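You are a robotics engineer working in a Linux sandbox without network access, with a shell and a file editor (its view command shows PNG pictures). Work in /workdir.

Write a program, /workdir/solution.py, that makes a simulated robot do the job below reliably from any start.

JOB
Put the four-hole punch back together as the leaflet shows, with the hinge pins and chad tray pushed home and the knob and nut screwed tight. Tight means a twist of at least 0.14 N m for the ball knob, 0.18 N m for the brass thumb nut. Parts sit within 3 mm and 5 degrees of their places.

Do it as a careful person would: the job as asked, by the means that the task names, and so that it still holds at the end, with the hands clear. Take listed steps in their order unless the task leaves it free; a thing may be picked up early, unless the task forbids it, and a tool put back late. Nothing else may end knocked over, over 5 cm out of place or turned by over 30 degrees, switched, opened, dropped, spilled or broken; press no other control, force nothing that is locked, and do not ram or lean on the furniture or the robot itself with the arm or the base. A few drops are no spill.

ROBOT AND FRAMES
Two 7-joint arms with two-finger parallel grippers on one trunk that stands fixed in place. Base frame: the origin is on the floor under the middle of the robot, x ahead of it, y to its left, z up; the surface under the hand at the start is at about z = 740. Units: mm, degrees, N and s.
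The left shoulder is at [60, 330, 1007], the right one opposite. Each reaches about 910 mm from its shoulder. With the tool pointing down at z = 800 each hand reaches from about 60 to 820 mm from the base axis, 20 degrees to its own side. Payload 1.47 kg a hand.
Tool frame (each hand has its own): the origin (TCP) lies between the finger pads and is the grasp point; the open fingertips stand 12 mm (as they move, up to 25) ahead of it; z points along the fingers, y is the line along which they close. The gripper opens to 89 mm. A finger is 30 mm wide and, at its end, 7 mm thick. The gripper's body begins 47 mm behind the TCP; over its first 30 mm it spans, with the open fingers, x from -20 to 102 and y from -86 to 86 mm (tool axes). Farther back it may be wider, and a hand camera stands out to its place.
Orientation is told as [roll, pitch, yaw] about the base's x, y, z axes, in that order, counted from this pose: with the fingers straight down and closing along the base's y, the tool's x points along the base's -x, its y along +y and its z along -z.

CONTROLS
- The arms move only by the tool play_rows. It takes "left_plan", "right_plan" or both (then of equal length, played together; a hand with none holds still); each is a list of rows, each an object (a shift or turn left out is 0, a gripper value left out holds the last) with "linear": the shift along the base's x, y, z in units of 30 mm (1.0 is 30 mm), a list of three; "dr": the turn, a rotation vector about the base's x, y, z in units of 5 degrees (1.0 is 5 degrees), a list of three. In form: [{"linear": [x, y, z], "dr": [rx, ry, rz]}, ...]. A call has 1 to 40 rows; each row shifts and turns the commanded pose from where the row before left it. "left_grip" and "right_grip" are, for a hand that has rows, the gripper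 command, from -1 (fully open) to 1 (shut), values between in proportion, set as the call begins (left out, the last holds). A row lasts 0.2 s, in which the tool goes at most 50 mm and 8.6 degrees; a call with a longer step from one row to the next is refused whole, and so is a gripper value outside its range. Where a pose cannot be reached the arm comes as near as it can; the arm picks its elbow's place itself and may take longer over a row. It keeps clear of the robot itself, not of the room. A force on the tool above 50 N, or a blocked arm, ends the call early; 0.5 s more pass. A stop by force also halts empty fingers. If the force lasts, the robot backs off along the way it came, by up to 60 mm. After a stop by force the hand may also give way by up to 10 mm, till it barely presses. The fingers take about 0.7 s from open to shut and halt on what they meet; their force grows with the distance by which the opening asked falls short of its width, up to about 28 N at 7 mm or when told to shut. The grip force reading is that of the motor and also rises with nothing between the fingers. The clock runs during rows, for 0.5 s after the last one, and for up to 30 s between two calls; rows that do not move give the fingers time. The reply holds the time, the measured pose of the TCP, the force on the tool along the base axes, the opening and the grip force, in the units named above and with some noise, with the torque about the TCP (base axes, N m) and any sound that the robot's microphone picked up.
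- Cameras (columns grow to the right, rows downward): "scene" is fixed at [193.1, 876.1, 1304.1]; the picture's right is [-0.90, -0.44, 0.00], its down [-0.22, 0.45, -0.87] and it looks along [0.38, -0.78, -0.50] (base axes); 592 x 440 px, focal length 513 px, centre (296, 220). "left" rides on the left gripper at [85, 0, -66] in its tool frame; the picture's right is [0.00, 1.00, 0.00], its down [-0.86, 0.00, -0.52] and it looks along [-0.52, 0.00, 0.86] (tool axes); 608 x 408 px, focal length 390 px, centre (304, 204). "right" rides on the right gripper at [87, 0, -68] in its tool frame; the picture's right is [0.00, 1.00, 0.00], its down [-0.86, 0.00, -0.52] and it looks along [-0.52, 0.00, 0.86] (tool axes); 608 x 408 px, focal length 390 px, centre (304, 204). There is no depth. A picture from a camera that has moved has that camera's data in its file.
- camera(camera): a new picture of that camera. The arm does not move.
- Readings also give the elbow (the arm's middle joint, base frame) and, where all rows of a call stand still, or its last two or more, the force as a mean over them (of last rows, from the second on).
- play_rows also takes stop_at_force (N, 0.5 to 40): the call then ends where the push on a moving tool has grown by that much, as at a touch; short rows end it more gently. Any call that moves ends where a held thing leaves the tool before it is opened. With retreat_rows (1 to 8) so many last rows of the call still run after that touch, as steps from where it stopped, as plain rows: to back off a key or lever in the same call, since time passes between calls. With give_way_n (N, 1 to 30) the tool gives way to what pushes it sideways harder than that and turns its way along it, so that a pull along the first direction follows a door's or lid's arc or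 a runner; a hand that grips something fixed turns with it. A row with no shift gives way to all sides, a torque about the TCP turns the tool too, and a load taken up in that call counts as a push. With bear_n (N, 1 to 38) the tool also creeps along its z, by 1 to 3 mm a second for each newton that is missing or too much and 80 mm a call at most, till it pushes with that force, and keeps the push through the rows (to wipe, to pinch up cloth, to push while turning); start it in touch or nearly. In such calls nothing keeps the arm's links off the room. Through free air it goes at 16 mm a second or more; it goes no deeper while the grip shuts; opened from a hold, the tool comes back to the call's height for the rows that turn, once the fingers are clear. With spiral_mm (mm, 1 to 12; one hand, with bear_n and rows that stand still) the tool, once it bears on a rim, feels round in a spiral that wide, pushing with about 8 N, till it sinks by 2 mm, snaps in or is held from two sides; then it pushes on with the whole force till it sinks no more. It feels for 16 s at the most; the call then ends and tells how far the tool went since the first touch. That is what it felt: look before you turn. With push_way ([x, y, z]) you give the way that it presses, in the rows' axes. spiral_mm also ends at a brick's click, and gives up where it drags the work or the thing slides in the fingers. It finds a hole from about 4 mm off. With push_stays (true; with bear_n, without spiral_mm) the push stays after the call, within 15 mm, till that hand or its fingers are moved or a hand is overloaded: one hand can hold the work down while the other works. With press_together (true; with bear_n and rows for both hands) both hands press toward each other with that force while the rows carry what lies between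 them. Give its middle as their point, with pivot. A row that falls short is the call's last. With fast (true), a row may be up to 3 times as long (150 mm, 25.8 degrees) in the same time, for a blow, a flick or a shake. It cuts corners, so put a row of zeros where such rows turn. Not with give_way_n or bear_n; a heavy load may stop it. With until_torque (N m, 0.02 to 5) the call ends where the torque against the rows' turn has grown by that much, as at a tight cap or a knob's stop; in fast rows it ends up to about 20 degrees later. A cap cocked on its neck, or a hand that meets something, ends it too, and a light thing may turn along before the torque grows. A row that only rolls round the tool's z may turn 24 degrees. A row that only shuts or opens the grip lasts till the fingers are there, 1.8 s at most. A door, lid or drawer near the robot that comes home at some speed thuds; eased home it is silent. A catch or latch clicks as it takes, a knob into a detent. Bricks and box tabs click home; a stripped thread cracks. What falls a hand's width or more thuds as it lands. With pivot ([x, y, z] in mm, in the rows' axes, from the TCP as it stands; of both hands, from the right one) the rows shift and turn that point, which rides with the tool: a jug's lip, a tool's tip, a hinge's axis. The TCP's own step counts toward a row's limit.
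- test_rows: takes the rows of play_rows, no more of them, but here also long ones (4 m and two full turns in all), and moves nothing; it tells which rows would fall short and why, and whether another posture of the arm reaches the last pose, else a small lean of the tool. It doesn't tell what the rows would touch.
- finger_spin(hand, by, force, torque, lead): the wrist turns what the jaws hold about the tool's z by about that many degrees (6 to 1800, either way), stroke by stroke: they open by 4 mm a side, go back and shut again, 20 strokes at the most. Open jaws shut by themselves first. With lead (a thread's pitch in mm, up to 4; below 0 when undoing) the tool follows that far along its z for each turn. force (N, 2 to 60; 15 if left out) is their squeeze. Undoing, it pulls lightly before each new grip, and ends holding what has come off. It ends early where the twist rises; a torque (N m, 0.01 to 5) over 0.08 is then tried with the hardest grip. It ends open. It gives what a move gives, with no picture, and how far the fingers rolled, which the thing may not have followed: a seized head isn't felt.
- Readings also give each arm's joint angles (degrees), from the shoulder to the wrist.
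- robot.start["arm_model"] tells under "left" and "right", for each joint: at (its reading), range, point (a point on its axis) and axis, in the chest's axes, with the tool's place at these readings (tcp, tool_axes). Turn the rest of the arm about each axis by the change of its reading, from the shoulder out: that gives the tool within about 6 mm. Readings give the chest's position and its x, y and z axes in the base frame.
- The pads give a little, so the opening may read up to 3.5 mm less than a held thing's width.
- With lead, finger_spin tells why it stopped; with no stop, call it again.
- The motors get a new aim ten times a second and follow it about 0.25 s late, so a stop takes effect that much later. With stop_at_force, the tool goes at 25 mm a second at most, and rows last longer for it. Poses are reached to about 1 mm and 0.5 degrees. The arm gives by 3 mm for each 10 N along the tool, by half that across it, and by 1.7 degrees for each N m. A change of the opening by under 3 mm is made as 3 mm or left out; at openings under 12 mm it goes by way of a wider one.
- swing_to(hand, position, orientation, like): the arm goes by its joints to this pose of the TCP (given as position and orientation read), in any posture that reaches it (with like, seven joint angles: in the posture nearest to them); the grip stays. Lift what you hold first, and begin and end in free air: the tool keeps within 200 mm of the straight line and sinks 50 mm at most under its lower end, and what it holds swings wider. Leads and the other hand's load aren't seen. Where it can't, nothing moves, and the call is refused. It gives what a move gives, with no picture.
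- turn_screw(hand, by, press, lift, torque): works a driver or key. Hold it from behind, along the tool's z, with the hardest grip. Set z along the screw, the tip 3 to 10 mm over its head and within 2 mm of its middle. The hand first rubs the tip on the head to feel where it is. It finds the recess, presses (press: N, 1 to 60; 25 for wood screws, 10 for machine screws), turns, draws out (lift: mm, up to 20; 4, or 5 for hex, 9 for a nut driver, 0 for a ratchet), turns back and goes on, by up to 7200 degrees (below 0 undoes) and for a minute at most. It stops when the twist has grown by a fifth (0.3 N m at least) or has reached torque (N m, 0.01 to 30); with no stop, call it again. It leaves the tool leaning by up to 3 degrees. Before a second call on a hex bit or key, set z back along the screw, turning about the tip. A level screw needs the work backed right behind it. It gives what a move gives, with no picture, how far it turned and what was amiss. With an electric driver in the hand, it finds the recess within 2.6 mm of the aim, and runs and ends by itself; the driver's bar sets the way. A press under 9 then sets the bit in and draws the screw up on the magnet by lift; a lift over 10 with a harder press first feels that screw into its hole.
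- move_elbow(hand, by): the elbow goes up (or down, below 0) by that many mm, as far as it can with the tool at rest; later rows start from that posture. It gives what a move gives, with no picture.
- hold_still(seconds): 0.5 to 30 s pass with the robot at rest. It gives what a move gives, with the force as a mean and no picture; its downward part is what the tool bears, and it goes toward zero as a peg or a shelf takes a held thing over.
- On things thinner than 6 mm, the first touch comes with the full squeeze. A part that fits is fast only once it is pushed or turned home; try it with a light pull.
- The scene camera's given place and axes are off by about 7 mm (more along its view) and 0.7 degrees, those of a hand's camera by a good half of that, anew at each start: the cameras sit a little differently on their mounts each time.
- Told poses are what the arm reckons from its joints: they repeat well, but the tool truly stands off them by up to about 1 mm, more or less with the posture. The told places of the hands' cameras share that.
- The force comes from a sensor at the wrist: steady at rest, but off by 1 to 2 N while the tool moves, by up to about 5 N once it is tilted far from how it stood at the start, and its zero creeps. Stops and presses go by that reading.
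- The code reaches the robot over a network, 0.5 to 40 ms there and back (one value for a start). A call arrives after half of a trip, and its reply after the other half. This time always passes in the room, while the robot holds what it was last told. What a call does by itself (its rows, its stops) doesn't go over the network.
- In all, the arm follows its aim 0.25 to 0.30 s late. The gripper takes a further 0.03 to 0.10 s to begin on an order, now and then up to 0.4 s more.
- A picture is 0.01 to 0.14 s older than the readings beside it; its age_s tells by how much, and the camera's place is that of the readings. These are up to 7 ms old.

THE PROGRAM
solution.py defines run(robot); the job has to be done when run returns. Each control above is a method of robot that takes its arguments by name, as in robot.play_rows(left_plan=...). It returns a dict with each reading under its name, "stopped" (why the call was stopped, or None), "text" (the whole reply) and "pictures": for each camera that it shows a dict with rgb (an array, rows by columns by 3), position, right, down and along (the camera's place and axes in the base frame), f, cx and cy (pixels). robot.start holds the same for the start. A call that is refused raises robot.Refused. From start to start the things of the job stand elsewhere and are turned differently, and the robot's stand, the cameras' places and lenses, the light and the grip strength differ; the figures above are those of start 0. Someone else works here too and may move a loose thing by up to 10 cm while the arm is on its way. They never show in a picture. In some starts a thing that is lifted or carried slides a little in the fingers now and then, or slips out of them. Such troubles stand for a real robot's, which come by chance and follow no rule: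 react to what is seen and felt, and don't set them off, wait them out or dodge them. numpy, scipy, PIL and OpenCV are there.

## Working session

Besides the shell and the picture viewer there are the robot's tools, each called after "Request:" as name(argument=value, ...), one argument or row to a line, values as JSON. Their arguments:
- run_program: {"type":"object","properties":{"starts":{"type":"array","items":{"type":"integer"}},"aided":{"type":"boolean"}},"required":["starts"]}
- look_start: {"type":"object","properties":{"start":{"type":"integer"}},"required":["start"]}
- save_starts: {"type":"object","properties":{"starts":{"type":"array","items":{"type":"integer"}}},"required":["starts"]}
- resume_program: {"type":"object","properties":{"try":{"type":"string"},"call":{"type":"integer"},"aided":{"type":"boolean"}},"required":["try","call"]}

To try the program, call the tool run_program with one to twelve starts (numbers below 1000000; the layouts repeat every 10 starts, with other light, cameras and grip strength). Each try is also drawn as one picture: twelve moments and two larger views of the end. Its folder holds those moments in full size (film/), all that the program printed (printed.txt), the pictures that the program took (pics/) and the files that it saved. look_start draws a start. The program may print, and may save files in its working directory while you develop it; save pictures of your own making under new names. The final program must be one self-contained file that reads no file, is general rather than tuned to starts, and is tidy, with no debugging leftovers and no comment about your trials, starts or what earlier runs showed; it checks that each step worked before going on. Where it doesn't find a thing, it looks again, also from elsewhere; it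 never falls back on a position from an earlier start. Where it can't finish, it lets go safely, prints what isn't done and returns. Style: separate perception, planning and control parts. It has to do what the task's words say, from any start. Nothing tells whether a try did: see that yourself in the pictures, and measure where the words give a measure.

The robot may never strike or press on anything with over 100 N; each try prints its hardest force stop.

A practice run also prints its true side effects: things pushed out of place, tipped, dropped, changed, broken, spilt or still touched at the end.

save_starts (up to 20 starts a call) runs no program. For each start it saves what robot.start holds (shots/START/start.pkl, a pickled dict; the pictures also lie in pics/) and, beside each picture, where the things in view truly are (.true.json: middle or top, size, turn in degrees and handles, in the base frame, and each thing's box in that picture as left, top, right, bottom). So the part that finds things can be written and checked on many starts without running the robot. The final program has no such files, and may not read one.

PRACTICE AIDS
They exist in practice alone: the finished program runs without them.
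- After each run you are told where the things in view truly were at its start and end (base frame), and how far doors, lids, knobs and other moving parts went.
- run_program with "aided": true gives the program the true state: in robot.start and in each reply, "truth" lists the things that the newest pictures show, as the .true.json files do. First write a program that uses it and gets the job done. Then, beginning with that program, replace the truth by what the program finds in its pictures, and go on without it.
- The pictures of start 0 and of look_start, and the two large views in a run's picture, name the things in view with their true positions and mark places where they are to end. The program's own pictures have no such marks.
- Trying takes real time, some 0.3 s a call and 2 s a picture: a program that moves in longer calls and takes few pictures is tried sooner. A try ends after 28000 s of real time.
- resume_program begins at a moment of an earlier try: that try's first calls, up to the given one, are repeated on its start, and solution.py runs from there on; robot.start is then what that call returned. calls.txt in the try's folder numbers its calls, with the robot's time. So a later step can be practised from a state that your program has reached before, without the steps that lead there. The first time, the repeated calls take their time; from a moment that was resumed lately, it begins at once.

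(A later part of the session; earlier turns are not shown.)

Request:
run_program(
  starts=[140,141,142,143,144,145,146,147,148,149],
)

```text
start 140: the program ran to its end; ended at 1376 s after 703 calls; force stops 0; side effects: none; picture: runs/038_start140/film.png
truly, at the start (base frame, mm): punch bed middle [619.0, 12.0, 795.0], turned -91.0 degrees; punch head middle [495.0, -112.0, 755.0], turned -136.0 degrees; return spring middle [655.0, 514.0, 753.0], turned 33.0 degrees; punch pin middle [853.0, 255.0, 766.0], turned -107.0 degrees; punch head middle [538.0, -408.0, 755.0], turned 96.0 degrees; return spring middle [612.0, 383.0, 753.0], turned 24.0 degrees; punch pin middle [760.0, 410.0, 766.0], turned 25.0 degrees; punch head middle [572.0, -241.0, 755.0], turned -97.0 degrees; return spring middle [427.0, 99.0, 753.0], turned -95.0 degrees; punch pin middle [611.0, 327.0, 766.0], turned 36.0 degrees; punch head middle [684.0, -309.0, 755.0], turned 123.0 degrees; return spring middle [714.0, 364.0, 753.0], turned 38.0 degrees; punch pin middle [705.0, 485.0, 766.0], turned 6.0 degrees; punch lever plate middle [456.0, 292.0, 754.0], turned -91.0 degrees; hinge pin middle [419.0, 51.0, 750.0], turned -37.0 degrees; hinge pin middle [359.0, -25.0, 750.0], turned -8.0 degrees
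truly, at the end (base frame, mm): punch bed middle [619.0, 12.0, 795.0], turned -91.0 degrees; punch head middle [632.0, 132.0, 781.0], turned -90.0 degrees; punch pin middle [615.0, 132.0, 797.0], turned -32.0 degrees; punch head middle [629.0, -28.0, 781.0], turned -90.0 degrees; return spring middle [614.0, 53.0, 800.0], turned -10.0 degrees; punch head middle [630.0, 52.0, 781.0], turned -91.0 degrees; return spring middle [615.0, 132.0, 800.0], turned -171.0 degrees; punch pin middle [614.0, 52.0, 797.0], turned 4.0 degrees; punch head middle [628.0, -108.0, 781.0], turned -91.0 degrees; punch lever plate middle [597.0, 13.0, 832.0], turned -91.0 degrees; hinge pin middle [658.0, 161.0, 835.0], turned 7.0 degrees; paper stop middle [591.0, 174.0, 775.0], turned -91.0 degrees; chad tray middle [583.0, 13.0, 758.0], turned -91.0 degrees; ball knob middle [546.0, 14.0, 844.0], turned -127.0 degrees; brass thumb nut middle [591.0, 173.0, 790.0], turned -104.0 degrees; grey printer plug middle [523.0, 654.0, 748.0], turned 176.0 degrees
The punch is assembled.

start 141: the program did not end by itself; ended at 57 s after 61 calls; force stops 0; side effects: none; picture: runs/038_start141/film.png
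truly, at the start (base frame, mm): punch bed middle [542.0, -76.0, 786.0], turned -91.0 degrees; punch head middle [431.0, -129.0, 747.0], turned -34.0 degrees; return spring middle [680.0, 228.0, 745.0], turned -112.0 degrees; punch pin middle [462.0, 428.0, 758.0], turned -75.0 degrees; punch head middle [353.0, -167.0, 747.0], turned 165.0 degrees; return spring middle [514.0, 313.0, 745.0], turned -92.0 degrees; punch pin middle [445.0, 1.0, 758.0], turned -131.0 degrees; punch head middle [473.0, -478.0, 747.0], turned 144.0 degrees; return spring middle [743.0, 349.0, 745.0], turned -5.0 degrees; punch pin middle [372.0, 43.0, 758.0], turned 168.0 degrees; punch head middle [564.0, -353.0, 747.0], turned -83.0 degrees; return spring middle [685.0, 294.0, 745.0], turned -140.0 degrees; punch pin middle [527.0, 167.0, 758.0], turned -122.0 degrees; punch lever plate middle [362.0, 228.0, 745.0], turned -89.0 degrees; hinge pin middle [333.0, -29.0, 742.0], turned -19.0 degrees; hinge pin middle [296.0, -99.0, 742.0], turned 12.0 degrees
truly, at the end (base frame, mm): punch bed middle [542.0, -76.0, 786.0], turned -91.0 degrees; punch head middle [431.0, -129.0, 747.0], turned -34.0 degrees; return spring middle [680.0, 228.0, 745.0], turned -112.0 degrees; punch pin middle [462.0, 428.0, 758.0], turned -75.0 degrees; punch head middle [353.0, -167.0, 747.0], turned 165.0 degrees; return spring middle [514.0, 313.0, 745.0], turned -92.0 degrees; punch pin middle [445.0, 1.0, 758.0], turned -131.0 degrees; punch head middle [473.0, -478.0, 747.0], turned 144.0 degrees; return spring middle [743.0, 349.0, 745.0], turned -5.0 degrees; punch pin middle [372.0, 43.0, 758.0], turned 168.0 degrees; punch head middle [564.0, -353.0, 747.0], turned -83.0 degrees; return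 spring middle [685.0, 294.0, 745.0], turned -140.0 degrees; punch pin middle [527.0, 167.0, 758.0], turned -122.0 degrees; punch lever plate middle [362.0, 228.0, 745.0], turned -89.0 degrees; hinge pin middle [333.0, -29.0, 742.0], turned -19.0 degrees; hinge pin middle [296.0, -99.0, 742.0], turned 12.0 degrees

start 142: the program ran to its end; ended at 1725 s after 865 calls; force stops 0; side effects: none; picture: runs/038_start142/film.png
truly, at the start (base frame, mm): punch bed middle [529.0, 160.0, 795.0], turned -83.0 degrees; punch head middle [586.0, -203.0, 755.0], turned 126.0 degrees; return spring middle [622.0, 671.0, 753.0], turned 100.0 degrees; punch pin middle [428.0, 573.0, 766.0], turned 115.0 degrees; punch head middle [654.0, -164.0, 755.0], turned -7.0 degrees; return spring middle [598.0, 624.0, 753.0], turned -116.0 degrees; punch pin middle [444.0, 659.0, 766.0], turned -29.0 degrees; punch head middle [575.0, -84.0, 755.0], turned -163.0 degrees; return spring middle [439.0, 536.0, 753.0], turned 177.0 degrees; punch pin middle [655.0, 426.0, 766.0], turned -9.0 degrees; punch head middle [512.0, -245.0, 755.0], turned 124.0 degrees; return spring middle [459.0, 479.0, 753.0], turned 64.0 degrees; punch pin middle [308.0, 624.0, 766.0], turned -174.0 degrees; punch lever plate middle [316.0, 404.0, 754.0], turned -74.0 degrees; hinge pin middle [334.0, 130.0, 750.0], turned 8.0 degrees; hinge pin middle [426.0, 109.0, 750.0], turned -28.0 degrees
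truly, at the end (base frame, mm): punch bed middle [529.0, 160.0, 795.0], turned -83.0 degrees; punch head middle [544.0, 122.0, 781.0], turned -83.0 degrees; punch head middle [554.0, 42.0, 781.0], turned -83.0 degrees; punch head middle [525.0, 280.0, 781.0], turned -83.0 degrees; return spring middle [518.0, 199.0, 800.0], turned 110.0 degrees; punch head middle [535.0, 201.0, 781.0], turned -83.0 degrees; return spring middle [509.0, 278.0, 800.0], turned 42.0 degrees; punch pin middle [509.0, 278.0, 797.0], turned 132.0 degrees; punch lever plate middle [506.0, 158.0, 832.0], turned -83.0 degrees; hinge pin middle [547.0, 312.0, 835.0], turned 16.0 degrees; paper stop middle [479.0, 315.0, 775.0], turned -83.0 degrees; chad tray middle [493.0, 156.0, 758.0], turned -83.0 degrees; ball knob middle [457.0, 152.0, 844.0], turned 63.0 degrees; brass thumb nut middle [479.0, 316.0, 790.0], turned -144.0 degrees; pin block middle [516.0, 483.0, 755.0], turned -84.0 degrees; desk speaker middle [490.0, 789.0, 806.0], turned -84.0 degrees
Trouble: the left arm stopped in row 6 (left hand): the held thing left the tool; the commanded pose is now the measured one.
Trouble: the right arm stopped in row 3 (right hand): the held thing left the tool; the commanded pose is now the measured one.
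Trouble: the fingers missed the paper stop.
The punch is assembled.

start 143: the program ran to its end; ended at 2208 s after 1268 calls; force stops 0; side effects: none; picture: runs/038_start143/film.png
truly, at the start (base frame, mm): punch bed middle [555.0, 28.0, 791.0], turned -91.0 degrees; punch head middle [454.0, -278.0, 751.0], turned 134.0 degrees; return spring middle [521.0, 514.0, 749.0], turned -148.0 degrees; punch pin middle [681.0, 476.0, 762.0], turned -63.0 degrees; punch head middle [658.0, -275.0, 751.0], turned -32.0 degrees; return spring middle [494.0, 345.0, 749.0], turned -86.0 degrees; punch pin middle [464.0, 308.0, 762.0], turned 49.0 degrees; punch head middle [367.0, -1.0, 751.0], turned 162.0 degrees; return spring middle [704.0, 351.0, 749.0], turned 89.0 degrees; punch pin middle [729.0, 432.0, 762.0], turned 12.0 degrees; punch head middle [554.0, -382.0, 751.0], turned -58.0 degrees; return spring middle [552.0, 372.0, 749.0], turned -26.0 degrees; punch pin middle [497.0, 402.0, 762.0], turned 119.0 degrees; punch lever plate middle [343.0, 324.0, 750.0], turned -81.0 degrees; hinge pin middle [392.0, 79.0, 746.0], turned 7.0 degrees; hinge pin middle [339.0, 132.0, 746.0], turned 8.0 degrees
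truly, at the end (base frame, mm): punch bed middle [555.0, 28.0, 791.0], turned -91.0 degrees; punch head middle [566.0, 68.0, 778.0], turned -91.0 degrees; return spring middle [547.0, -12.0, 796.0], turned 152.0 degrees; punch pin middle [547.0, -12.0, 793.0], turned -109.0 degrees; punch head middle [564.0, -12.0, 778.0], turned -90.0 degrees; return spring middle [550.0, 148.0, 796.0], turned -103.0 degrees; punch pin middle [550.0, 148.0, 793.0], turned 32.0 degrees; punch head middle [567.0, 148.0, 778.0], turned -91.0 degrees; return spring middle [546.0, -92.0, 796.0], turned 56.0 degrees; punch pin middle [546.0, -92.0, 793.0], turned -32.0 degrees; punch head middle [563.0, -92.0, 778.0], turned -91.0 degrees; return spring middle [549.0, 68.0, 796.0], turned -53.0 degrees; punch pin middle [549.0, 68.0, 793.0], turned 76.0 degrees; punch lever plate middle [532.0, 29.0, 828.0], turned -91.0 degrees; hinge pin middle [593.0, 178.0, 832.0], turned 179.0 degrees; paper stop middle [527.0, 189.0, 771.0], turned 89.0 degrees
Trouble: the right arm stopped in row 8 (right hand): the held thing left the tool; the commanded pose is now the measured one.
Trouble: the left hinge pin does not go in.
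Trouble: the left hinge pin does not go in.
Trouble: the left hinge pin does not go in.
Trouble: the right arm has no clear way.
Trouble: the left arm stopped in row 3 (left hand): the held thing left the tool; the commanded pose is now the measured one.
Trouble: the right hinge pin does not go home.
Trouble: the right hinge pin does not go home.
Trouble: the right hinge pin does not go home.
Trouble: the right hinge pin does not go home.
Trouble: the right hinge pin does not go home.
Trouble: the right hinge pin does not go home.
Trouble: the right hinge pin does not go home.
Trouble: the right hinge pin does not go home.
Giving up: the same step failed again and again.
Not done: right hinge pin.

start 144: the program ran to its end; ended at 1223 s after 722 calls; force stops 0; side effects: none; picture: runs/038_start144/film.png
truly, at the start (base frame, mm): punch bed middle [615.0, 48.0, 789.0], turned -91.0 degrees; punch head middle [738.0, -260.0, 750.0], turned 42.0 degrees; return spring middle [686.0, 339.0, 748.0], turned -3.0 degrees; punch pin middle [723.0, 350.0, 761.0], turned 26.0 degrees; punch head middle [566.0, -358.0, 750.0], turned -127.0 degrees; return spring middle [645.0, 456.0, 748.0], turned -88.0 degrees; punch pin middle [818.0, 264.0, 761.0], turned 136.0 degrees; punch head middle [688.0, -342.0, 750.0], turned -152.0 degrees; return spring middle [528.0, 68.0, 748.0], turned -27.0 degrees; punch pin middle [615.0, 485.0, 761.0], turned -171.0 degrees; punch head middle [514.0, -142.0, 750.0], turned -31.0 degrees; return spring middle [694.0, 423.0, 748.0], turned 43.0 degrees; punch pin middle [532.0, -35.0, 761.0], turned 92.0 degrees; punch lever plate middle [440.0, 311.0, 748.0], turned -89.0 degrees; hinge pin middle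 [449.0, -23.0, 745.0], turned -22.0 degrees; hinge pin middle [386.0, 78.0, 745.0], turned -30.0 degrees
truly, at the end (base frame, mm): punch bed middle [615.0, 48.0, 789.0], turned -91.0 degrees; punch head middle [625.0, 8.0, 776.0], turned -90.0 degrees; punch head middle [626.0, 88.0, 776.0], turned -91.0 degrees; return spring middle [610.0, 88.0, 794.0], turned -134.0 degrees; punch head middle [624.0, -72.0, 776.0], turned -90.0 degrees; return spring middle [611.0, 168.0, 794.0], turned -11.0 degrees; punch head middle [627.0, 168.0, 776.0], turned -90.0 degrees; punch lever plate middle [593.0, 49.0, 827.0], turned -91.0 degrees; hinge pin middle [653.0, 197.0, 830.0], turned -172.0 degrees; paper stop middle [587.0, 209.0, 770.0], turned -91.0 degrees; chad tray middle [579.0, 49.0, 753.0], turned -91.0 degrees; ball knob middle [542.0, 50.0, 839.0], turned -169.0 degrees; brass thumb nut middle [587.0, 209.0, 784.0], turned 74.0 degrees; grey printer plug middle [474.0, 638.0, 742.0], turned 180.0 degrees; grey printer plug middle [518.0, 638.0, 742.0], turned 180.0 degrees; desk speaker middle [649.0, 640.0, 800.0], turned -90.0 degrees
The punch is assembled.

start 145: the program ran to its end; ended at 1300 s after 732 calls; force stops 0; side effects: none; picture: runs/038_start145/film.png
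truly, at the start (base frame, mm): punch bed middle [520.0, 135.0, 785.0], turned -91.0 degrees; punch head middle [599.0, -110.0, 746.0], turned 97.0 degrees; return spring middle [641.0, 485.0, 744.0], turned -10.0 degrees; punch pin middle [448.0, 578.0, 757.0], turned -62.0 degrees; punch head middle [487.0, -105.0, 746.0], turned 9.0 degrees; return spring middle [662.0, 399.0, 744.0], turned 122.0 degrees; punch pin middle [441.0, 452.0, 757.0], turned -54.0 degrees; punch head middle [593.0, -281.0, 746.0], turned 13.0 degrees; return spring middle [483.0, 597.0, 744.0], turned -59.0 degrees; punch pin middle [504.0, 638.0, 757.0], turned -5.0 degrees; punch head middle [607.0, -185.0, 746.0], turned -36.0 degrees; return spring middle [228.0, 267.0, 744.0], turned -37.0 degrees; punch pin middle [599.0, 504.0, 757.0], turned -160.0 degrees; punch lever plate middle [345.0, 407.0, 744.0], turned -85.0 degrees; hinge pin middle [329.0, 79.0, 741.0], turned -20.0 degrees; hinge pin middle [273.0, 118.0, 741.0], turned 11.0 degrees
truly, at the end (base frame, mm): punch bed middle [520.0, 135.0, 785.0], turned -91.0 degrees; punch head middle [531.0, 174.0, 772.0], turned -90.0 degrees; return spring middle [513.0, 94.0, 790.0], turned -71.0 degrees; punch head middle [532.0, 254.0, 772.0], turned -91.0 degrees; return spring middle [512.0, 14.0, 790.0], turned -147.0 degrees; punch head middle [528.0, 14.0, 772.0], turned -91.0 degrees; punch pin middle [513.0, 95.0, 787.0], turned -66.0 degrees; punch head middle [530.0, 94.0, 772.0], turned -90.0 degrees; punch pin middle [512.0, 15.0, 787.0], turned 154.0 degrees; punch lever plate middle [497.0, 135.0, 822.0], turned -91.0 degrees; hinge pin middle [554.0, -15.0, 826.0], turned -176.0 degrees; paper stop middle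 [491.0, 295.0, 766.0], turned 89.0 degrees; chad tray middle [483.0, 136.0, 749.0], turned -91.0 degrees; ball knob middle [447.0, 136.0, 835.0], turned -106.0 degrees; brass thumb nut middle [491.0, 295.0, 780.0], turned 3.0 degrees; pin block middle [530.0, 447.0, 746.0], turned -87.0 degrees
Trouble: the punch head does not lie as it did.
The punch is assembled.

start 146: the program ran to its end; ended at 1363 s after 779 calls; force stops 0; side effects: none; picture: runs/038_start146/film.png
truly, at the start (base frame, mm): punch bed middle [549.0, 173.0, 785.0], turned -86.0 degrees; punch head middle [443.0, 56.0, 745.0], turned -109.0 degrees; return spring middle [524.0, 587.0, 743.0], turned -92.0 degrees; punch pin middle [440.0, 259.0, 756.0], turned 108.0 degrees; punch head middle [531.0, -136.0, 745.0], turned 109.0 degrees; return spring middle [637.0, 428.0, 743.0], turned 22.0 degrees; punch pin middle [485.0, 411.0, 756.0], turned 75.0 degrees; punch head middle [582.0, -205.0, 745.0], turned 91.0 degrees; return spring middle [469.0, 489.0, 743.0], turned 112.0 degrees; punch pin middle [562.0, 596.0, 756.0], turned -3.0 degrees; punch head middle [753.0, -115.0, 745.0], turned 19.0 degrees; return spring middle [428.0, 118.0, 743.0], turned -160.0 degrees; punch pin middle [387.0, 144.0, 756.0], turned -63.0 degrees; punch lever plate middle [358.0, 422.0, 744.0], turned -85.0 degrees; hinge pin middle [324.0, 219.0, 740.0], turned -26.0 degrees; hinge pin middle [336.0, 94.0, 740.0], turned -3.0 degrees
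truly, at the end (base frame, mm): punch bed middle [549.0, 173.0, 785.0], turned -86.0 degrees; punch head middle [556.0, 213.0, 771.0], turned -85.0 degrees; punch pin middle [539.0, 212.0, 787.0], turned 113.0 degrees; punch head middle [550.0, 293.0, 771.0], turned -86.0 degrees; punch head middle [562.0, 134.0, 771.0], turned -85.0 degrees; return spring middle [539.0, 212.0, 790.0], turned 74.0 degrees; punch head middle [568.0, 54.0, 771.0], turned -85.0 degrees; return spring middle [533.0, 293.0, 790.0], turned -142.0 degrees; punch pin middle [533.0, 292.0, 787.0], turned -45.0 degrees; punch lever plate middle [526.0, 171.0, 822.0], turned -86.0 degrees; hinge pin middle [573.0, 325.0, 825.0], turned 13.0 degrees; paper stop middle [505.0, 330.0, 765.0], turned 94.0 degrees; chad tray middle [512.0, 170.0, 748.0], turned -86.0 degrees; ball knob middle [476.0, 168.0, 834.0], turned -123.0 degrees; brass thumb nut middle [506.0, 330.0, 780.0], turned 102.0 degrees; pin block middle [567.0, 476.0, 745.0], turned -87.0 degrees
Trouble: the left arm stopped in row 9 (left hand): the held thing left the tool; the commanded pose is now the measured one.
The punch is assembled.

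start 147: the program did not end by itself; ended at 56 s after 61 calls; force stops 0; side effects: none; picture: runs/038_start147/film.png
truly, at the start (base frame, mm): punch bed middle [551.0, -154.0, 800.0], turned -91.0 degrees; punch head middle [260.0, -312.0, 761.0], turned -176.0 degrees; return spring middle [619.0, 276.0, 759.0], turned -102.0 degrees; punch pin middle [520.0, 202.0, 772.0], turned 61.0 degrees; punch head middle [535.0, -599.0, 761.0], turned -29.0 degrees; return spring middle [720.0, 73.0, 759.0], turned -48.0 degrees; punch pin middle [431.0, -115.0, 772.0], turned -128.0 degrees; punch head middle [572.0, -412.0, 761.0], turned -92.0 degrees; return spring middle [639.0, 77.0, 759.0], turned 162.0 degrees; punch pin middle [463.0, -48.0, 772.0], turned -109.0 degrees; punch head middle [455.0, -482.0, 761.0], turned 69.0 degrees; return spring middle [700.0, 214.0, 759.0], turned 79.0 degrees; punch pin middle [537.0, 342.0, 772.0], turned 58.0 degrees; punch lever plate middle [350.0, 102.0, 759.0], turned -91.0 degrees; hinge pin middle [355.0, -196.0, 755.0], turned -15.0 degrees; hinge pin middle [277.0, -145.0, 755.0], turned 6.0 degrees
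truly, at the end (base frame, mm): punch bed middle [551.0, -154.0, 800.0], turned -91.0 degrees; punch head middle [260.0, -312.0, 761.0], turned -176.0 degrees; return spring middle [619.0, 276.0, 759.0], turned -102.0 degrees; punch pin middle [520.0, 202.0, 772.0], turned 61.0 degrees; punch head middle [535.0, -599.0, 761.0], turned -29.0 degrees; punch pin middle [431.0, -115.0, 772.0], turned -128.0 degrees; punch head middle [572.0, -412.0, 761.0], turned -92.0 degrees; punch pin middle [463.0, -48.0, 772.0], turned -109.0 degrees; punch head middle [455.0, -482.0, 761.0], turned 69.0 degrees; punch pin middle [537.0, 342.0, 772.0], turned 58.0 degrees; punch lever plate middle [350.0, 102.0, 759.0], turned -91.0 degrees; hinge pin middle [355.0, -196.0, 755.0], turned -15.0 degrees; hinge pin middle [277.0, -145.0, 755.0], turned 6.0 degrees; paper stop middle [428.0, -203.0, 755.0], turned 101.0 degrees; chad tray middle [332.0, -430.0, 759.0], turned -95.0 degrees; ball knob middle [366.0, -91.0, 768.0], turned -130.0 degrees

start 148: the program ran to its end; ended at 1568 s after 857 calls; force stops 0; side effects: none; picture: runs/038_start148/film.png
truly, at the start (base frame, mm): punch bed middle [603.0, 36.0, 789.0], turned -87.0 degrees; punch head middle [606.0, -294.0, 749.0], turned 57.0 degrees; return spring middle [382.0, 449.0, 747.0], turned -177.0 degrees; punch pin middle [608.0, 521.0, 760.0], turned -24.0 degrees; punch head middle [729.0, -274.0, 749.0], turned 116.0 degrees; return spring middle [563.0, 289.0, 747.0], turned 114.0 degrees; punch pin middle [685.0, 272.0, 742.0], turned -170.0 degrees; punch head middle [486.0, -261.0, 749.0], turned 63.0 degrees; return spring middle [693.0, 358.0, 747.0], turned 102.0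 degrees; punch pin middle [609.0, 446.0, 760.0], turned -51.0 degrees; punch head middle [515.0, -373.0, 749.0], turned -71.0 degrees; return spring middle [548.0, 356.0, 747.0], turned -126.0 degrees; punch pin middle [535.0, 520.0, 760.0], turned -20.0 degrees; punch lever plate middle [397.0, 261.0, 748.0], turned -109.0 degrees; hinge pin middle [401.0, 23.0, 744.0], turned 32.0 degrees; hinge pin middle [469.0, -164.0, 744.0], turned 40.0 degrees
truly, at the end (base frame, mm): punch bed middle [603.0, 36.0, 789.0], turned -87.0 degrees; punch head middle [611.0, 77.0, 775.0], turned -87.0 degrees; return spring middle [591.0, 156.0, 794.0], turned 149.0 degrees; punch head middle [619.0, -83.0, 775.0], turned -88.0 degrees; punch pin middle [595.0, 76.0, 791.0], turned 119.0 degrees; punch head middle [608.0, 157.0, 775.0], turned -87.0 degrees; punch pin middle [591.0, 156.0, 791.0], turned 81.0 degrees; punch head middle [615.0, -3.0, 775.0], turned -87.0 degrees; return spring middle [595.0, 76.0, 794.0], turned -154.0 degrees; punch lever plate middle [580.0, 36.0, 826.0], turned -87.0 degrees; paper stop middle [565.0, 195.0, 769.0], turned -87.0 degrees; chad tray middle [566.0, 35.0, 752.0], turned -87.0 degrees; ball knob middle [530.0, 33.0, 838.0], turned 17.0 degrees; brass thumb nut middle [565.0, 195.0, 784.0], turned 89.0 degrees; grey printer plug middle [487.0, 631.0, 742.0], turned -178.0 degrees; desk speaker middle [617.0, 639.0, 800.0], turned -88.0 degrees
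Trouble: the right arm stopped in row 1 (right hand): the held thing left the tool; the commanded pose is now the measured one.
Trouble: the left arm stopped in row 17 (left hand): the held thing left the tool; the commanded pose is now the measured one.
Trouble: the right arm stopped in row 20 (right hand): the held thing left the tool; the commanded pose is now the measured one.
Trouble: the thumb nut does not lie as it did.
The punch is assembled.

start 149: the program ran to its end; ended at 1307 s after 782 calls; force stops 0; side effects: none; picture: runs/038_start149/film.png
truly, at the start (base frame, mm): punch bed middle [590.0, -96.0, 800.0], turned -95.0 degrees; punch head middle [543.0, -326.0, 761.0], turned 4.0 degrees; return spring middle [493.0, 354.0, 759.0], turned -103.0 degrees; punch pin middle [722.0, 220.0, 772.0], turned -146.0 degrees; punch head middle [529.0, -440.0, 761.0], turned 130.0 degrees; return spring middle [515.0, -17.0, 759.0], turned -82.0 degrees; punch pin middle [795.0, 268.0, 772.0], turned -101.0 degrees; punch head middle [498.0, -516.0, 761.0], turned 31.0 degrees; return spring middle [718.0, 396.0, 759.0], turned -82.0 degrees; punch pin middle [714.0, 154.0, 772.0], turned -140.0 degrees; punch head middle [660.0, -438.0, 761.0], turned 162.0 degrees; return spring middle [534.0, 118.0, 759.0], turned 68.0 degrees; punch pin middle [725.0, 361.0, 772.0], turned -174.0 degrees; punch lever plate middle [440.0, 176.0, 759.0], turned -95.0 degrees; hinge pin middle [364.0, -1.0, 756.0], turned -34.0 degrees; hinge pin middle [469.0, -19.0, 756.0], turned 14.0 degrees
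truly, at the end (base frame, mm): punch bed middle [590.0, -96.0, 800.0], turned -95.0 degrees; punch head middle [611.0, 22.0, 787.0], turned -95.0 degrees; return spring middle [595.0, 24.0, 805.0], turned -125.0 degrees; punch pin middle [588.0, -56.0, 802.0], turned -167.0 degrees; punch head middle [604.0, -57.0, 787.0], turned -94.0 degrees; punch pin middle [573.0, -215.0, 802.0], turned -136.0 degrees; punch head middle [597.0, -137.0, 787.0], turned -94.0 degrees; return spring middle [574.0, -215.0, 805.0], turned 150.0 degrees; punch head middle [590.0, -216.0, 787.0], turned -96.0 degrees; return spring middle [588.0, -56.0, 805.0], turned 63.0 degrees; punch pin middle [595.0, 24.0, 802.0], turned 166.0 degrees; punch lever plate middle [568.0, -94.0, 838.0], turned -95.0 degrees; hinge pin middle [639.0, 49.0, 841.0], turned -3.0 degrees; hinge pin middle [613.0, -248.0, 841.0], turned 6.0 degrees; paper stop middle [574.0, 66.0, 781.0], turned 85.0 degrees; chad tray middle [554.0, -93.0, 764.0], turned -95.0 degrees
Trouble: the fingers missed the return spring.
Trouble: the lever plate does not go in.
The punch is assembled.
```

```bash
cd /workdir/runs; tail -20 038_start141/printed.txt; echo ----; tail -20 038_start147/printed.txt; ls 038_start141; tail -3 038_start141/calls.txt | cut -c1-200
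```

```text
----
calls.txt
film
film.png
pics
printed.txt
solution.py
59 54.7 s test_rows
60 57.2 s play_rows
61 57.2 s camera
```

```bash
cd /workdir/runs; ls -la --time-style=full-iso 038_start141 038_start141/pics | head -70; ls -ld --time-style=full-iso 038_*; cat ../dev/t23.py; cat ../dev/lab.py; cat 038_start141/pics/$(ls 038_start141/pics | grep json | tail -1)
```

```text
038_start141:
total 1452
drwxr-xr-x   4 agent agent    4096 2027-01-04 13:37:41.609867429 +0000 .
drwxr-xr-x 107 agent agent    4096 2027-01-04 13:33:29.453858213 +0000 ..
-rw-r--r--   1 agent agent    1150 1970-01-01 00:00:00.000000000 +0000 calls.txt
drwxr-xr-x   2 agent agent    4096 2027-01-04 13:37:41.105867411 +0000 film
-rw-r--r--   1 agent agent 1334707 1970-01-01 00:00:00.000000000 +0000 film.png
drwxr-xr-x   2 agent agent    4096 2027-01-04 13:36:00.381863729 +0000 pics
-rw-r--r--   1 agent agent       0 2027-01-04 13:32:46.468573614 +0000 printed.txt
-rw-r--r--   1 agent agent  127813 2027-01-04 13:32:45.986246252 +0000 solution.py

038_start141/pics:
total 6300
drwxr-xr-x 2 agent agent   4096 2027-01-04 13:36:00.381863729 +0000 .
drwxr-xr-x 4 agent agent   4096 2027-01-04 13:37:41.609867429 +0000 ..
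-rw-r--r-- 1 agent agent    191 1970-01-01 00:00:00.000000000 +0000 000_left.json
-rw-r--r-- 1 agent agent 315199 1970-01-01 00:00:00.000000000 +0000 000_left.png
-rw-r--r-- 1 agent agent    195 1970-01-01 00:00:00.000000000 +0000 000_right.json
-rw-r--r-- 1 agent agent 290036 1970-01-01 00:00:00.000000000 +0000 000_right.png
-rw-r--r-- 1 agent agent    196 1970-01-01 00:00:00.000000000 +0000 000_scene.json
-rw-r--r-- 1 agent agent 347295 1970-01-01 00:00:00.000000000 +0000 000_scene.png
-rw-r--r-- 1 agent agent    193 1970-01-01 00:00:00.000000000 +0000 006_left.json
-rw-r--r-- 1 agent agent 311036 1970-01-01 00:00:00.000000000 +0000 006_left.png
-rw-r--r-- 1 agent agent    194 1970-01-01 00:00:00.000000000 +0000 012_right.json
-rw-r--r-- 1 agent agent 275278 1970-01-01 00:00:00.000000000 +0000 012_right.png
-rw-r--r-- 1 agent agent    194 1970-01-01 00:00:00.000000000 +0000 015_right.json
-rw-r--r-- 1 agent agent 280255 1970-01-01 00:00:00.000000000 +0000 015_right.png
-rw-r--r-- 1 agent agent    197 1970-01-01 00:00:00.000000000 +0000 018_right.json
-rw-r--r-- 1 agent agent 294875 1970-01-01 00:00:00.000000000 +0000 018_right.png
-rw-r--r-- 1 agent agent    194 1970-01-01 00:00:00.000000000 +0000 022_right.json
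-rw-r--r-- 1 agent agent 267796 1970-01-01 00:00:00.000000000 +0000 022_right.png
-rw-r--r-- 1 agent agent    197 1970-01-01 00:00:00.000000000 +0000 025_right.json
-rw-r--r-- 1 agent agent 287090 1970-01-01 00:00:00.000000000 +0000 025_right.png
-rw-r--r-- 1 agent agent    191 1970-01-01 00:00:00.000000000 +0000 029_right.json
-rw-r--r-- 1 agent agent 275892 1970-01-01 00:00:00.000000000 +0000 029_right.png
-rw-r--r-- 1 agent agent    197 1970-01-01 00:00:00.000000000 +0000 032_right.json
-rw-r--r-- 1 agent agent 297861 1970-01-01 00:00:00.000000000 +0000 032_right.png
-rw-r--r-- 1 agent agent    199 1970-01-01 00:00:00.000000000 +0000 036_right.json
-rw-r--r-- 1 agent agent 264082 1970-01-01 00:00:00.000000000 +0000 036_right.png
-rw-r--r-- 1 agent agent    198 1970-01-01 00:00:00.000000000 +0000 039_right.json
-rw-r--r-- 1 agent agent 270342 1970-01-01 00:00:00.000000000 +0000 039_right.png
-rw-r--r-- 1 agent agent    193 1970-01-01 00:00:00.000000000 +0000 046_left.json
-rw-r--r-- 1 agent agent 318664 1970-01-01 00:00:00.000000000 +0000 046_left.png
-rw-r--r-- 1 agent agent    195 1970-01-01 00:00:00.000000000 +0000 050_left.json
-rw-r--r-- 1 agent agent 332511 1970-01-01 00:00:00.000000000 +0000 050_left.png
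-rw-r--r-- 1 agent agent    192 1970-01-01 00:00:00.000000000 +0000 053_left.json
-rw-r--r-- 1 agent agent 311617 1970-01-01 00:00:00.000000000 +0000 053_left.png
-rw-r--r-- 1 agent agent    195 1970-01-01 00:00:00.000000000 +0000 057_left.json
-rw-r--r-- 1 agent agent 326244 1970-01-01 00:00:00.000000000 +0000 057_left.png
-rw-r--r-- 1 agent agent    196 1970-01-01 00:00:00.000000000 +0000 060_left.json
-rw-r--r-- 1 agent agent 319408 1970-01-01 00:00:00.000000000 +0000 060_left.png
-rw-r--r-- 1 agent agent    186 1970-01-01 00:00:00.000000000 +0000 064_left.json
-rw-r--r-- 1 agent agent 309053 1970-01-01 00:00:00.000000000 +0000 064_left.png
-rw-r--r-- 1 agent agent    195 1970-01-01 00:00:00.000000000 +0000 067_left.json
-rw-r--r-- 1 agent agent 307574 1970-01-01 00:00:00.000000000 +0000 067_left.png
-rw-r--r-- 1 agent agent    196 1970-01-01 00:00:00.000000000 +0000 071_left.json
-rw-r--r-- 1 agent agent 315338 1970-01-01 00:00:00.000000000 +0000 071_left.png
drwxr-xr-x 4 agent agent 4096 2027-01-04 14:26:00.853973394 +0000 038_start140
drwxr-xr-x 4 agent agent 4096 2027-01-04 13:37:41.609867429 +0000 038_start141
drwxr-xr-x 4 agent agent 4096 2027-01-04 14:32:12.433986975 +0000 038_start142
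drwxr-xr-x 4 agent agent 4096 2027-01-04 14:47:24.562020313 +0000 038_start143
drwxr-xr-x 4 agent agent 4096 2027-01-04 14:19:14.273958534 +0000 038_start144
drwxr-xr-x 4 agent agent 4096 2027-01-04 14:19:54.273959996 +0000 038_start145
drwxr-xr-x 4 agent agent 4096 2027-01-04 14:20:36.417961536 +0000 038_start146
drwxr-xr-x 4 agent agent 4096 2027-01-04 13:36:06.501863953 +0000 038_start147
drwxr-xr-x 4 agent agent 4096 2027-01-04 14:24:51.833970872 +0000 038_start148
drwxr-xr-x 4 agent agent 4096 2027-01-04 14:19:40.313959486 +0000 038_start149
exec(open('/workdir/dev/lab.py').read())
# redo the first survey of logged runs
def show(sc): return ' '.join(k.name.split()[-1]+':'+','.join('%d'%(th.score*100)+('/%d'%k.rests.index(th.rest) if k.rests.index(th.rest) else '') for th in sc.loose(k)) for k in LARGE_KINDS[1:]+SMALL_KINDS)
for d in sys.argv[1:]:
    r=os.path.basename(d); R=Run(r); n0=[n for n in R.ns if R.L[n]['state']['outline'] is not None][0]; j=R.job(n0); ns=[n for n in R.ns if n<n0]; V=[R.view(n,j) for n in ns]
    if len(V)!=18: print(r,len(V)); continue
    V=[V[i] for i in (0,1,5,6,7,8,9,13,14,15,16,17,2,10)]
    bed=j.scene.bed.pose; t=time.time(); sc=Scene(Thing(BED,bed,BED.rests[0])); sc.update(V,bed[:3,3],np.array([380,660])); st=sc.loose(STAND)[0]
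    print(r[-2:],round(time.time()-t),show(sc),len(sc.fences),round((inverse(st.pose)@sc.wall)[0,3]),np.round(cv2.minAreaRect(sc.table_outline)[1]),[k.name for k in sc.missing()])
import sys,pickle,glob,time,os
for f in sorted(glob.glob('/workdir/dev/src/*.py')): exec(compile(open(f).read(),f,'exec'))
from PIL import Image
np.set_printoptions(precision=2,suppress=True,linewidth=170)
def rundir(s): return sorted(glob.glob(f'/workdir/runs/*_start{s}'))[0] if isinstance(s,int) else '/workdir/runs/'+s
def load(s):
    d=rundir(s); L=pickle.load(open(d+'/log.pkl','rb')); C={}; V=[]
    for l in L:
        h=l['cam']; st=l['state']
        if h not in C: C[h]=Camera(l['pic'],frame(*st[h+'_position'],*st[h+'_orientation'])@TOOL_DOWN)
        v=View(l['pic'],C[h],st[h+'_width']); v.tag=l.get('tag'); v.hand=h; V.append(v)
    for i in ((5,15) if len(V)==20 else (28,36)): V[i].learn_table()
    S=pickle.load(open(d+'/start.pkl','rb')) if os.path.exists(d+'/start.pkl') else None
    return C,V,S
def true_bed(S):
    t=[t for t in S['truth'] if t['name']=='punch bed'][0]
    return frame(*t['centre'][:2],t['foot_top_z'][0],yaw=t['yaw']+90)@frame(-5.5)
def tile(ims,cols,out='/workdir/pics/m.png'):
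    cols=min(cols,len(ims))
    while len(ims)%cols: ims.append(ims[0]*0)
    Image.fromarray(np.vstack([np.hstack(ims[i:i+cols]) for i in range(0,len(ims),cols)])).save(out)
def overlay(items,size=300,cols=6,out='/workdir/pics/m.png',masked=True,gam=.7,pad=20):
    ims=[]
    for shape,pose,v in items:
        p,px,n=visible_edges(shape,pose,v,masked=masked)
        if not len(px): continue
        c=(px.min(0)+px.max(0))/2; s=size/(np.ptp(px,axis=0).max()+pad)
        M=np.array([[-s,0,size/2+s*c[0]],[0,-s,size/2+s*c[1]]])
        im=cv2.warpAffine((255*(v.rgb/255.)**gam).astype(np.uint8),M,(size,size),flags=cv2.INTER_CUBIC)
        for q in px@M[:,:2].T+M[:,2]: cv2.circle(im,(int(q[0]*8),int(q[1]*8)),5,(0,255,0),-1,cv2.LINE_AA,3)
        ims.append(im)
    tile(ims,cols,out)
def fitdims(name,make,dims,pose,views,spread=(9,9,0.01,0,0,9),ds=3,reaches=(6,5,4,3,2,2,1.5,1.5),per=0.15):
    keys=list(dims); d0=np.array([dims[k] for k in keys],float); n=len(keys); val=np.zeros(6+n+3*len(views))
    mk=lambda v:make(**dict(zip(keys,d0+v[6:6+n])))
    P=lambda v,i:shifted(frame(*pose[:3,3])@frame(*v[:6])@frame(*-pose[:3,3])@pose,v[6+n+3*i:9+n+3*i] if i is not None else 0)
    from scipy.spatial import cKDTree
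    for r in reaches:
        sh=mk(val); ms=[Matches(sh,P(val,i),v,r) for i,v in enumerate(views)]
        D=[]
        for k in range(n):
            v2=val.copy(); v2[6+k]+=1e-3; s2=mk(v2); t=cKDTree(s2.points)
            D.append([np.clip((s2.points[t.query(m.points)[1]]-m.points)/1e-3,-3,3) for m in ms])
        base=[m.points.copy() for m in ms]; v0=val.copy()
        def err(v):
            o=[]
            for i,m in enumerate(ms):
                m.points=base[i]+sum(D[k][i]*(v[6+k]-v0[6+k]) for k in range(n)); o.append(m.errors(P(v,i)))
            return np.concatenate(o)
        val=solve(err,np.concatenate([m.weights for m in ms]),val,np.r_[spread,[ds]*n,[per]*3*len(views)],.7*r)
    T=P(val,None); print(name,T[:3,3],round(bearing(T[:,0]),2),{k:round(float(x),2) for k,x in zip(keys,d0+val[6:6+n])},'res',np.median(abs(err(val))).round(2))
    fitdims.per=val[6+n:].reshape(-1,3); fitdims.dims=d0+val[6:6+n]
    return [(mk(val),P(val,i),v) for i,v in enumerate(views)]
def loadcal(s,f='cal1.pkl'):
    C,V,S=load(s); val=pickle.load(open('/workdir/dev/'+f,'rb'))[s]
    for k,c in enumerate(C.values()): c.correction=frame(*val[6+6*k:12+6*k])
    return C,V,S,(true_bed(S) if S else np.eye(4))@frame(*val[:6])
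class FakeArm:
    def __init__(s,n,cam):
        k=1 if n=='left' else -1; s.name=n; s.reach=Reach(np.array([60,330*k,1007.])); s.load=None; s.parked=True; s.aim=s.pose=tool_pose([330,k*480,1050],k*60); s.berth=s.aim; s.camera=cam; s.opening=89; s.last_joint=-140; s.reluctance=lambda t:0
def loadscene(s):
    C,V,S,bed=loadcal(s); T,o=pickle.load(open(f'/workdir/dev/scene{s}.pkl','rb')); K={k.name:k for k in LARGE_KINDS+SMALL_KINDS}
    th=[Thing(K[n],p,K[n].rests[r]) if n in K else Thing(Kind(n,Shape([Solid(r)],step=8),[]),p) for n,p,r in T]
    sc=Scene(th[0]); sc.things=th; sc.table_outline=o; sc.wall=sc.loose(STAND)[0].pose@frame(207); sc.fences=[t for t in th if not t.rest]
    return sc,Planner(sc,[FakeArm(n,C[n]) for n in('left','right')])
_src=open('/workdir/dev/debug.py').read(); N=[0]; KINDS={k.name:k for k in LARGE_KINDS+SMALL_KINDS}
exec(_src[_src.index('def restore'):_src.index('def wrap_method')]); exec(_src[_src.index('def six'):_src.index('KINDS =')])
class Run:
    """Run('009').at(n) -> (view, job before the picture); after(n) -> job at the next picture"""
    def __init__(s,name): s.dir=glob.glob(f'/workdir/runs/{name}*')[0]; s.L={l['n']:l for l in pickle.load(open(s.dir+'/views.pkl','rb'))}; s.ns=sorted(s.L)
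    def job(s,n): return restore(None,s.L[n]['state'])
    def after(s,n): return s.job(s.ns[min(s.ns.index(n)+1,len(s.ns)-1)])
    def view(s,n,job=None):
        l=s.L[n]; job=job or s.job(s.ns[-1]); a=[a for a in job.arms if a.name==l['cam']][0]
        if not hasattr(s,'files'): s.files=sorted([f for f in glob.glob(s.dir+'/pics/*.png') if not os.path.basename(f).startswith('000')],key=lambda f:int(os.path.basename(f).split('_')[0]))
        v=View(dict(l['pic'],rgb=np.array(Image.open(s.files[s.ns.index(n)]).convert('RGB'))),a.camera,l['opening']); v.arm=a; v.truth=l['truth']; v.n=n; return v
    def at(s,n): j=s.job(n); return s.view(n,j),j
def crop(v,point,half,size=300,items=(),gam=.75):
    c=v.project(point); s=size/(2*half*v.scale(point)); M=np.array([[-s,0,size/2+s*c[0]],[0,-s,size/2+s*c[1]]])
    im=cv2.warpAffine((255*(v.rgb/255.)**gam).astype(np.uint8),M,(size,size),flags=cv2.INTER_CUBIC)
    for k,(sh,p,*o) in enumerate(items):
        for q in visible_edges(sh,p,v,*o)[1]@M[:,:2].T+M[:,2]: cv2.circle(im,(int(q[0]*8),int(q[1]*8)),4,[(0,255,0),(255,0,0),(0,255,255)][k%3],-1,cv2.LINE_AA,3)
    cv2.putText(im,str(getattr(v,'n','')),(2,12),0,.4,(255,255,0)); return im
{"position": [252.8, 295.6, 1120.4], "right": [-0.2571, 0.9664, -0.0022], "down": [0.9284, 0.2477, 0.277], "along": [0.2682, 0.0691, -0.9608], "f": 389.9, "cx": 304.0, "cy": 204.0, "age_s": 0.046}
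```

```bash
free -m; cat /sys/fs/cgroup/memory.max /sys/fs/cgroup/memory.events /sys/fs/cgroup/memory.peak 2>&1; dmesg 2>&1 | tail -5; nproc; ulimit -a | head -20; cd /workdir/runs; for d in 038_*; do echo $d $(du -sm $d | cut -f1); done; df -h /workdir /tmp
```

```text
               total        used        free      shared  buff/cache   available
Mem:            3984         381        3610          13         230        3602
Swap:              0           0           0
cat: /sys/fs/cgroup/memory.max: No such file or directory
cat: /sys/fs/cgroup/memory.events: No such file or directory
cat: /sys/fs/cgroup/memory.peak: No such file or directory
bash: line 617: dmesg: command not found
2
real-time non-blocking time  (microseconds, -R) unlimited
core file size              (blocks, -c) 0
data seg size               (kbytes, -d) unlimited
scheduling priority                 (-e) 0
file size                   (blocks, -f) unlimited
pending signals                     (-i) 15873
max locked memory           (kbytes, -l) 8192
max memory size             (kbytes, -m) unlimited
open files                          (-n) 20000
pipe size                (512 bytes, -p) 8
POSIX message queues         (bytes, -q) 819200
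real-time priority                  (-r) 0
stack size                  (kbytes, -s) 8192
cpu time                   (seconds, -t) unlimited
max user processes                  (-u) 15873
virtual memory              (kbytes, -v) unlimited
file locks                          (-x) unlimited
038_start140 42
038_start141 11
038_start142 45
038_start143 70
038_start144 35
038_start145 45
038_start146 38
038_start147 12
038_start148 54
038_start149 48
Filesystem      Size  Used Avail Use% Mounted on
/dev/vda        252G  5.9G   76G   8% /
/dev/vda        252G  5.9G   76G   8% /
```

```bash
cd /workdir/dev; cat debug.py; ls ../runs | sed 's/_.*//' | uniq -c | tail -12 | tr '\n' ' '
```

```text
# ---------------------------------------------------------------- development harness
import pickle, base64, time, traceback
np.set_printoptions(precision=2, suppress=True, linewidth=200)
N = [0]; VLOG = []; STATES = {}; TRACE = open('trace.txt', 'w')
def T(*a, p=print): p(f'[{N[0]}]', *a, file=TRACE, flush=True)
def six(M): return np.r_[M[:3, 3], Rotation.from_matrix(M[:3, :3]).as_euler('xyz', degrees=True)]
KINDS = {k.name: k for k in LARGE_KINDS + SMALL_KINDS}
_call = Link.call
def call(self, control, **a):
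    r = _call(self, control, **a); N[0] += 1
    h = a.get('hand') or a.get('camera') or ('left' if 'left_plan' in a else 'right')
    if control == 'camera':
        VLOG.append(dict(n=N[0], cam=h, pic={k: v for k, v in r['pictures'][h].items() if k != 'rgb'}, opening=self.readings[h + '_width'], truth=r.get('truth'), state=snap(JOB[0])))
    elif control == 'test_rows':
        if 'short' in r['text']: T('TEST', r['text'][-170:])
    else:
        extra = {k: v for k, v in r.items() if not k.startswith(('left_', 'right_', 'chest', 'left joints', 'right joints', 'stopped in')) and k not in ('t', 'text', 'pictures', 'truth') and v}
        if 'stopped' in extra: extra['stopped'] = extra['stopped'].replace("the force on the tool changed by as much as was asked; the commanded pose now lies on the row's line, as far along as the tool got", 'touch')
        a = {k: np.round(v, 2).tolist() if isinstance(v, (float, list)) and not k.endswith('plan') else v for k, v in a.items()}
        T(r.get('t'), control[:6], h[0], len(a.get(h + '_plan', [])), {k: v for k, v in a.items() if not k.endswith('plan')} or '', r[h + '_position'], r[h + '_orientation'], 'F', r[h + '_force'], 'M', r[h + '_moment'], 'w', r[h + '_width'], r[h + '_finger_force'], 'j', np.round(r[h + '_joint angles'])[[0, 1, 3, 6]].astype(int).tolist(), 'el', r[h + '_elbow'][2], extra or '')
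    return r
Link.call = call
def snap(job):
    th = lambda t: (t.kind.name, t.pose.copy(), t.kind.rests.index(t.rest) if t.rest else None, t.seat, t.score, t.shape.solids[1].corners if t.kind is STAND else None if t.kind.name in KINDS else t.shape.corners)
    sc = job.scene
    return dict(n=N[0], done=list(job.done), focus=getattr(job, 'focus', None), things=sc and [th(t) for t in sc.things], outline=sc and sc.table_outline, wall=sc and sc.wall, table=sc and sc.table,
                arms=[dict({k: list(v) if k == 'setbacks' else v and tuple(v) if k == 'grasp' else v for k, v in vars(a).items() if k not in ('link', 'reach', 'camera', 'load', 'last_view')}, shoulder=a.reach.shoulder, cam=dict(vars(a.camera)), load=a.load and th(a.load)) for a in job.arms])
def restore(robot, st):
    def th(n, p, r, place, score, corners):
        k = KINDS.get(n) or Kind(n, Shape([Solid(corners)], step=8), [])
        t = Thing(k, p, None if r is None else k.rests[r]); t.seat = place; t.score = score
        if k is STAND and corners is not None: t.shape = Shape([s if i != 1 else Solid(corners, 'any') for i, s in enumerate(k.shape.solids)], step=6)
        return t
    job = Job.__new__(Job); job.link = robot and Link(robot); job.arms = []
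    for d in st['arms']:
        d = dict(d); a = Arm.__new__(Arm); a.link = job.link; a.reach = Reach(d.pop('shoulder')); a.camera = Camera.__new__(Camera); vars(a.camera).update(d.pop('cam'))
        a.way_out = None; a.berth = tool_pose((330, 480 * a.reach.side, 1050), 60 * a.reach.side); a.setbacks = []; vars(a).update(d); a.resting = d.get('resting'); a.grasp = Grasp(*(d.get('grasp') or (0, d['held'], 0, frame(z=18)))); a.load = a.load and th(*a.load); job.arms.append(a)
    things = [th(*t) for t in st['things']]; job.scene = sc = Scene(things[0]); sc.things = things; sc.table_outline = st['outline']; sc.table = st['table']; sc.wall = st['wall'] if 'wall' in st else (sc.loose(STAND) or [sc.bed])[0].pose @ frame(207)
    sc.fences = [t for t in things if t.kind.name not in KINDS]; job.planner = Planner(sc, job.arms); N[0] = st['n']; job.done = st.get('done'); job.focus = st.get('focus'); job.inspected = []
    return job
def wrap_method(cls, name, before=None, after=None):
    f = getattr(cls, name)
    def g(self, *a, **k):
        x = before and before(self, *a, **k); t = time.process_time(); r = f(self, *a, **k)
        if after: after(self, x, r, time.process_time() - t, *a, **k)
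        return r
    setattr(cls, name, g)
JOB = [None]
def mark(label): STATES[label] = snap(JOB[0]); T('=====', label)
for _m in ('install', 'start_tray'): wrap_method(Job, _m, lambda j, seat: mark(seat.name))
for _m in ('tighten', 'push_home'): wrap_method(Job, _m, lambda j, seat: mark('finish ' + seat.name))
wrap_method(Job, 'recover', lambda j: (T('TROUBLE'), print(f' at call {N[0]}'), mark(f'recover {N[0]}')))
wrap_method(Job, 'pick', lambda j, th, r: T('pick', th.kind.name, th.centre, r.arm.name, round(r.cost, 1), tool_angles(r.pick), tool_angles(r.put), r.grasp.held[:3, 3]))
wrap_method(Scene, 'refit', lambda s, *r: s.bed.pose, lambda s, x, r, t, *q: T('refit', six(inverse(x) @ s.bed.pose), round(s.bed.score, 2)))
wrap_method(Job, 'study_load', lambda j, a: a.held, lambda j, x, r, t, a: T('held', a.held[:3, 3] - x[:3, 3], turn_between(x, a.held), round(a.load.score, 2)))
wrap_method(Scene, 'confirms', lambda s, th, v: th.pose, lambda s, x, r, t, th, v: T('confirms', th.kind.name, six(inverse(x) @ th.pose), round(th.score, 2), r))
wrap_method(Scene, 'shortfall', None, lambda s, x, r, t, seat, v: T('shortfall', seat.name, np.round(r, 2)))
wrap_method(Scene, 'update', None, lambda s, x, r, t, *a: T('update %.0fs' % t, ' '.join('%s(%d,%d)%d/%.2f' % (t.kind.name.split()[-1][:4], *t.centre[:2], t.kind.rests.index(t.rest), t.score) for t in s.things if t.rest)))
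wrap_method(Job, 'insert', lambda j, a, tool, *r, **k: T('insert', tool[:3, 3], tool_angles(tool)))
_cal = calibrate
def calibrate(v, s, p):
    r = _cal(v, s, p); T('calibrate', six(p), six(r), round(edge_score(s, r, v), 2)); return r
wrap_method(Scene, 'admit_best', None, lambda s, x, r, t, g, c: g and T('look_for', g[0].kind.name, r, [(round(th.evidence, 2), th.centre.round().tolist(), th.kind.rests.index(th.rest), round(angle_between(th.spot[:3, 2], UP))) for th in sorted(g, key=lambda th: -th.score)[:2]]))
wrap_method(Scene, 'trust_hunch', None, lambda s, x, r, t, k: r and (T('hunch', k.name, s.things[-1].centre, s.things[-1].score), print(f'HUNCH@{N[0]}')))
wrap_method(Planner, 'drag', None, lambda s, x, r, t, th: (T('drag %.0fs' % t, th.centre, r and (r[0].name, tool_angles(r[1]), r[2])), r and print(f'DRAG@{N[0]}')))
wrap_method(Scene, 'shows_fitted', None, lambda s, x, r, t, seat, *a: r or T('NOT FITTED', seat.name))
wrap_method(Job, 'choose', None, lambda s, x, r, t, *a: r[1] and (r[1].rest or t > 5) and T('stopover %.0fs' % t, r[1].rest and r[0].kind.rests.index(r[1].rest)))
def run(robot):
    try:
        if STATE: JOB[0] = restore(robot, pickle.loads(base64.b64decode(STATE)))
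        else: JOB[0] = Job(robot)
        main(JOB[0])
    except Exception: print(traceback.format_exc()[-(70 if 'Lost' in traceback.format_exc() else 600):])
    finally:
        pickle.dump(VLOG, open('views.pkl', 'wb')); pickle.dump(STATES, open('states.pkl', 'wb'))
      6 027       4 028       2 029       2 030       5 031       4 032       8 033       6 034       6 035       4 036       6 037      10 038 
```

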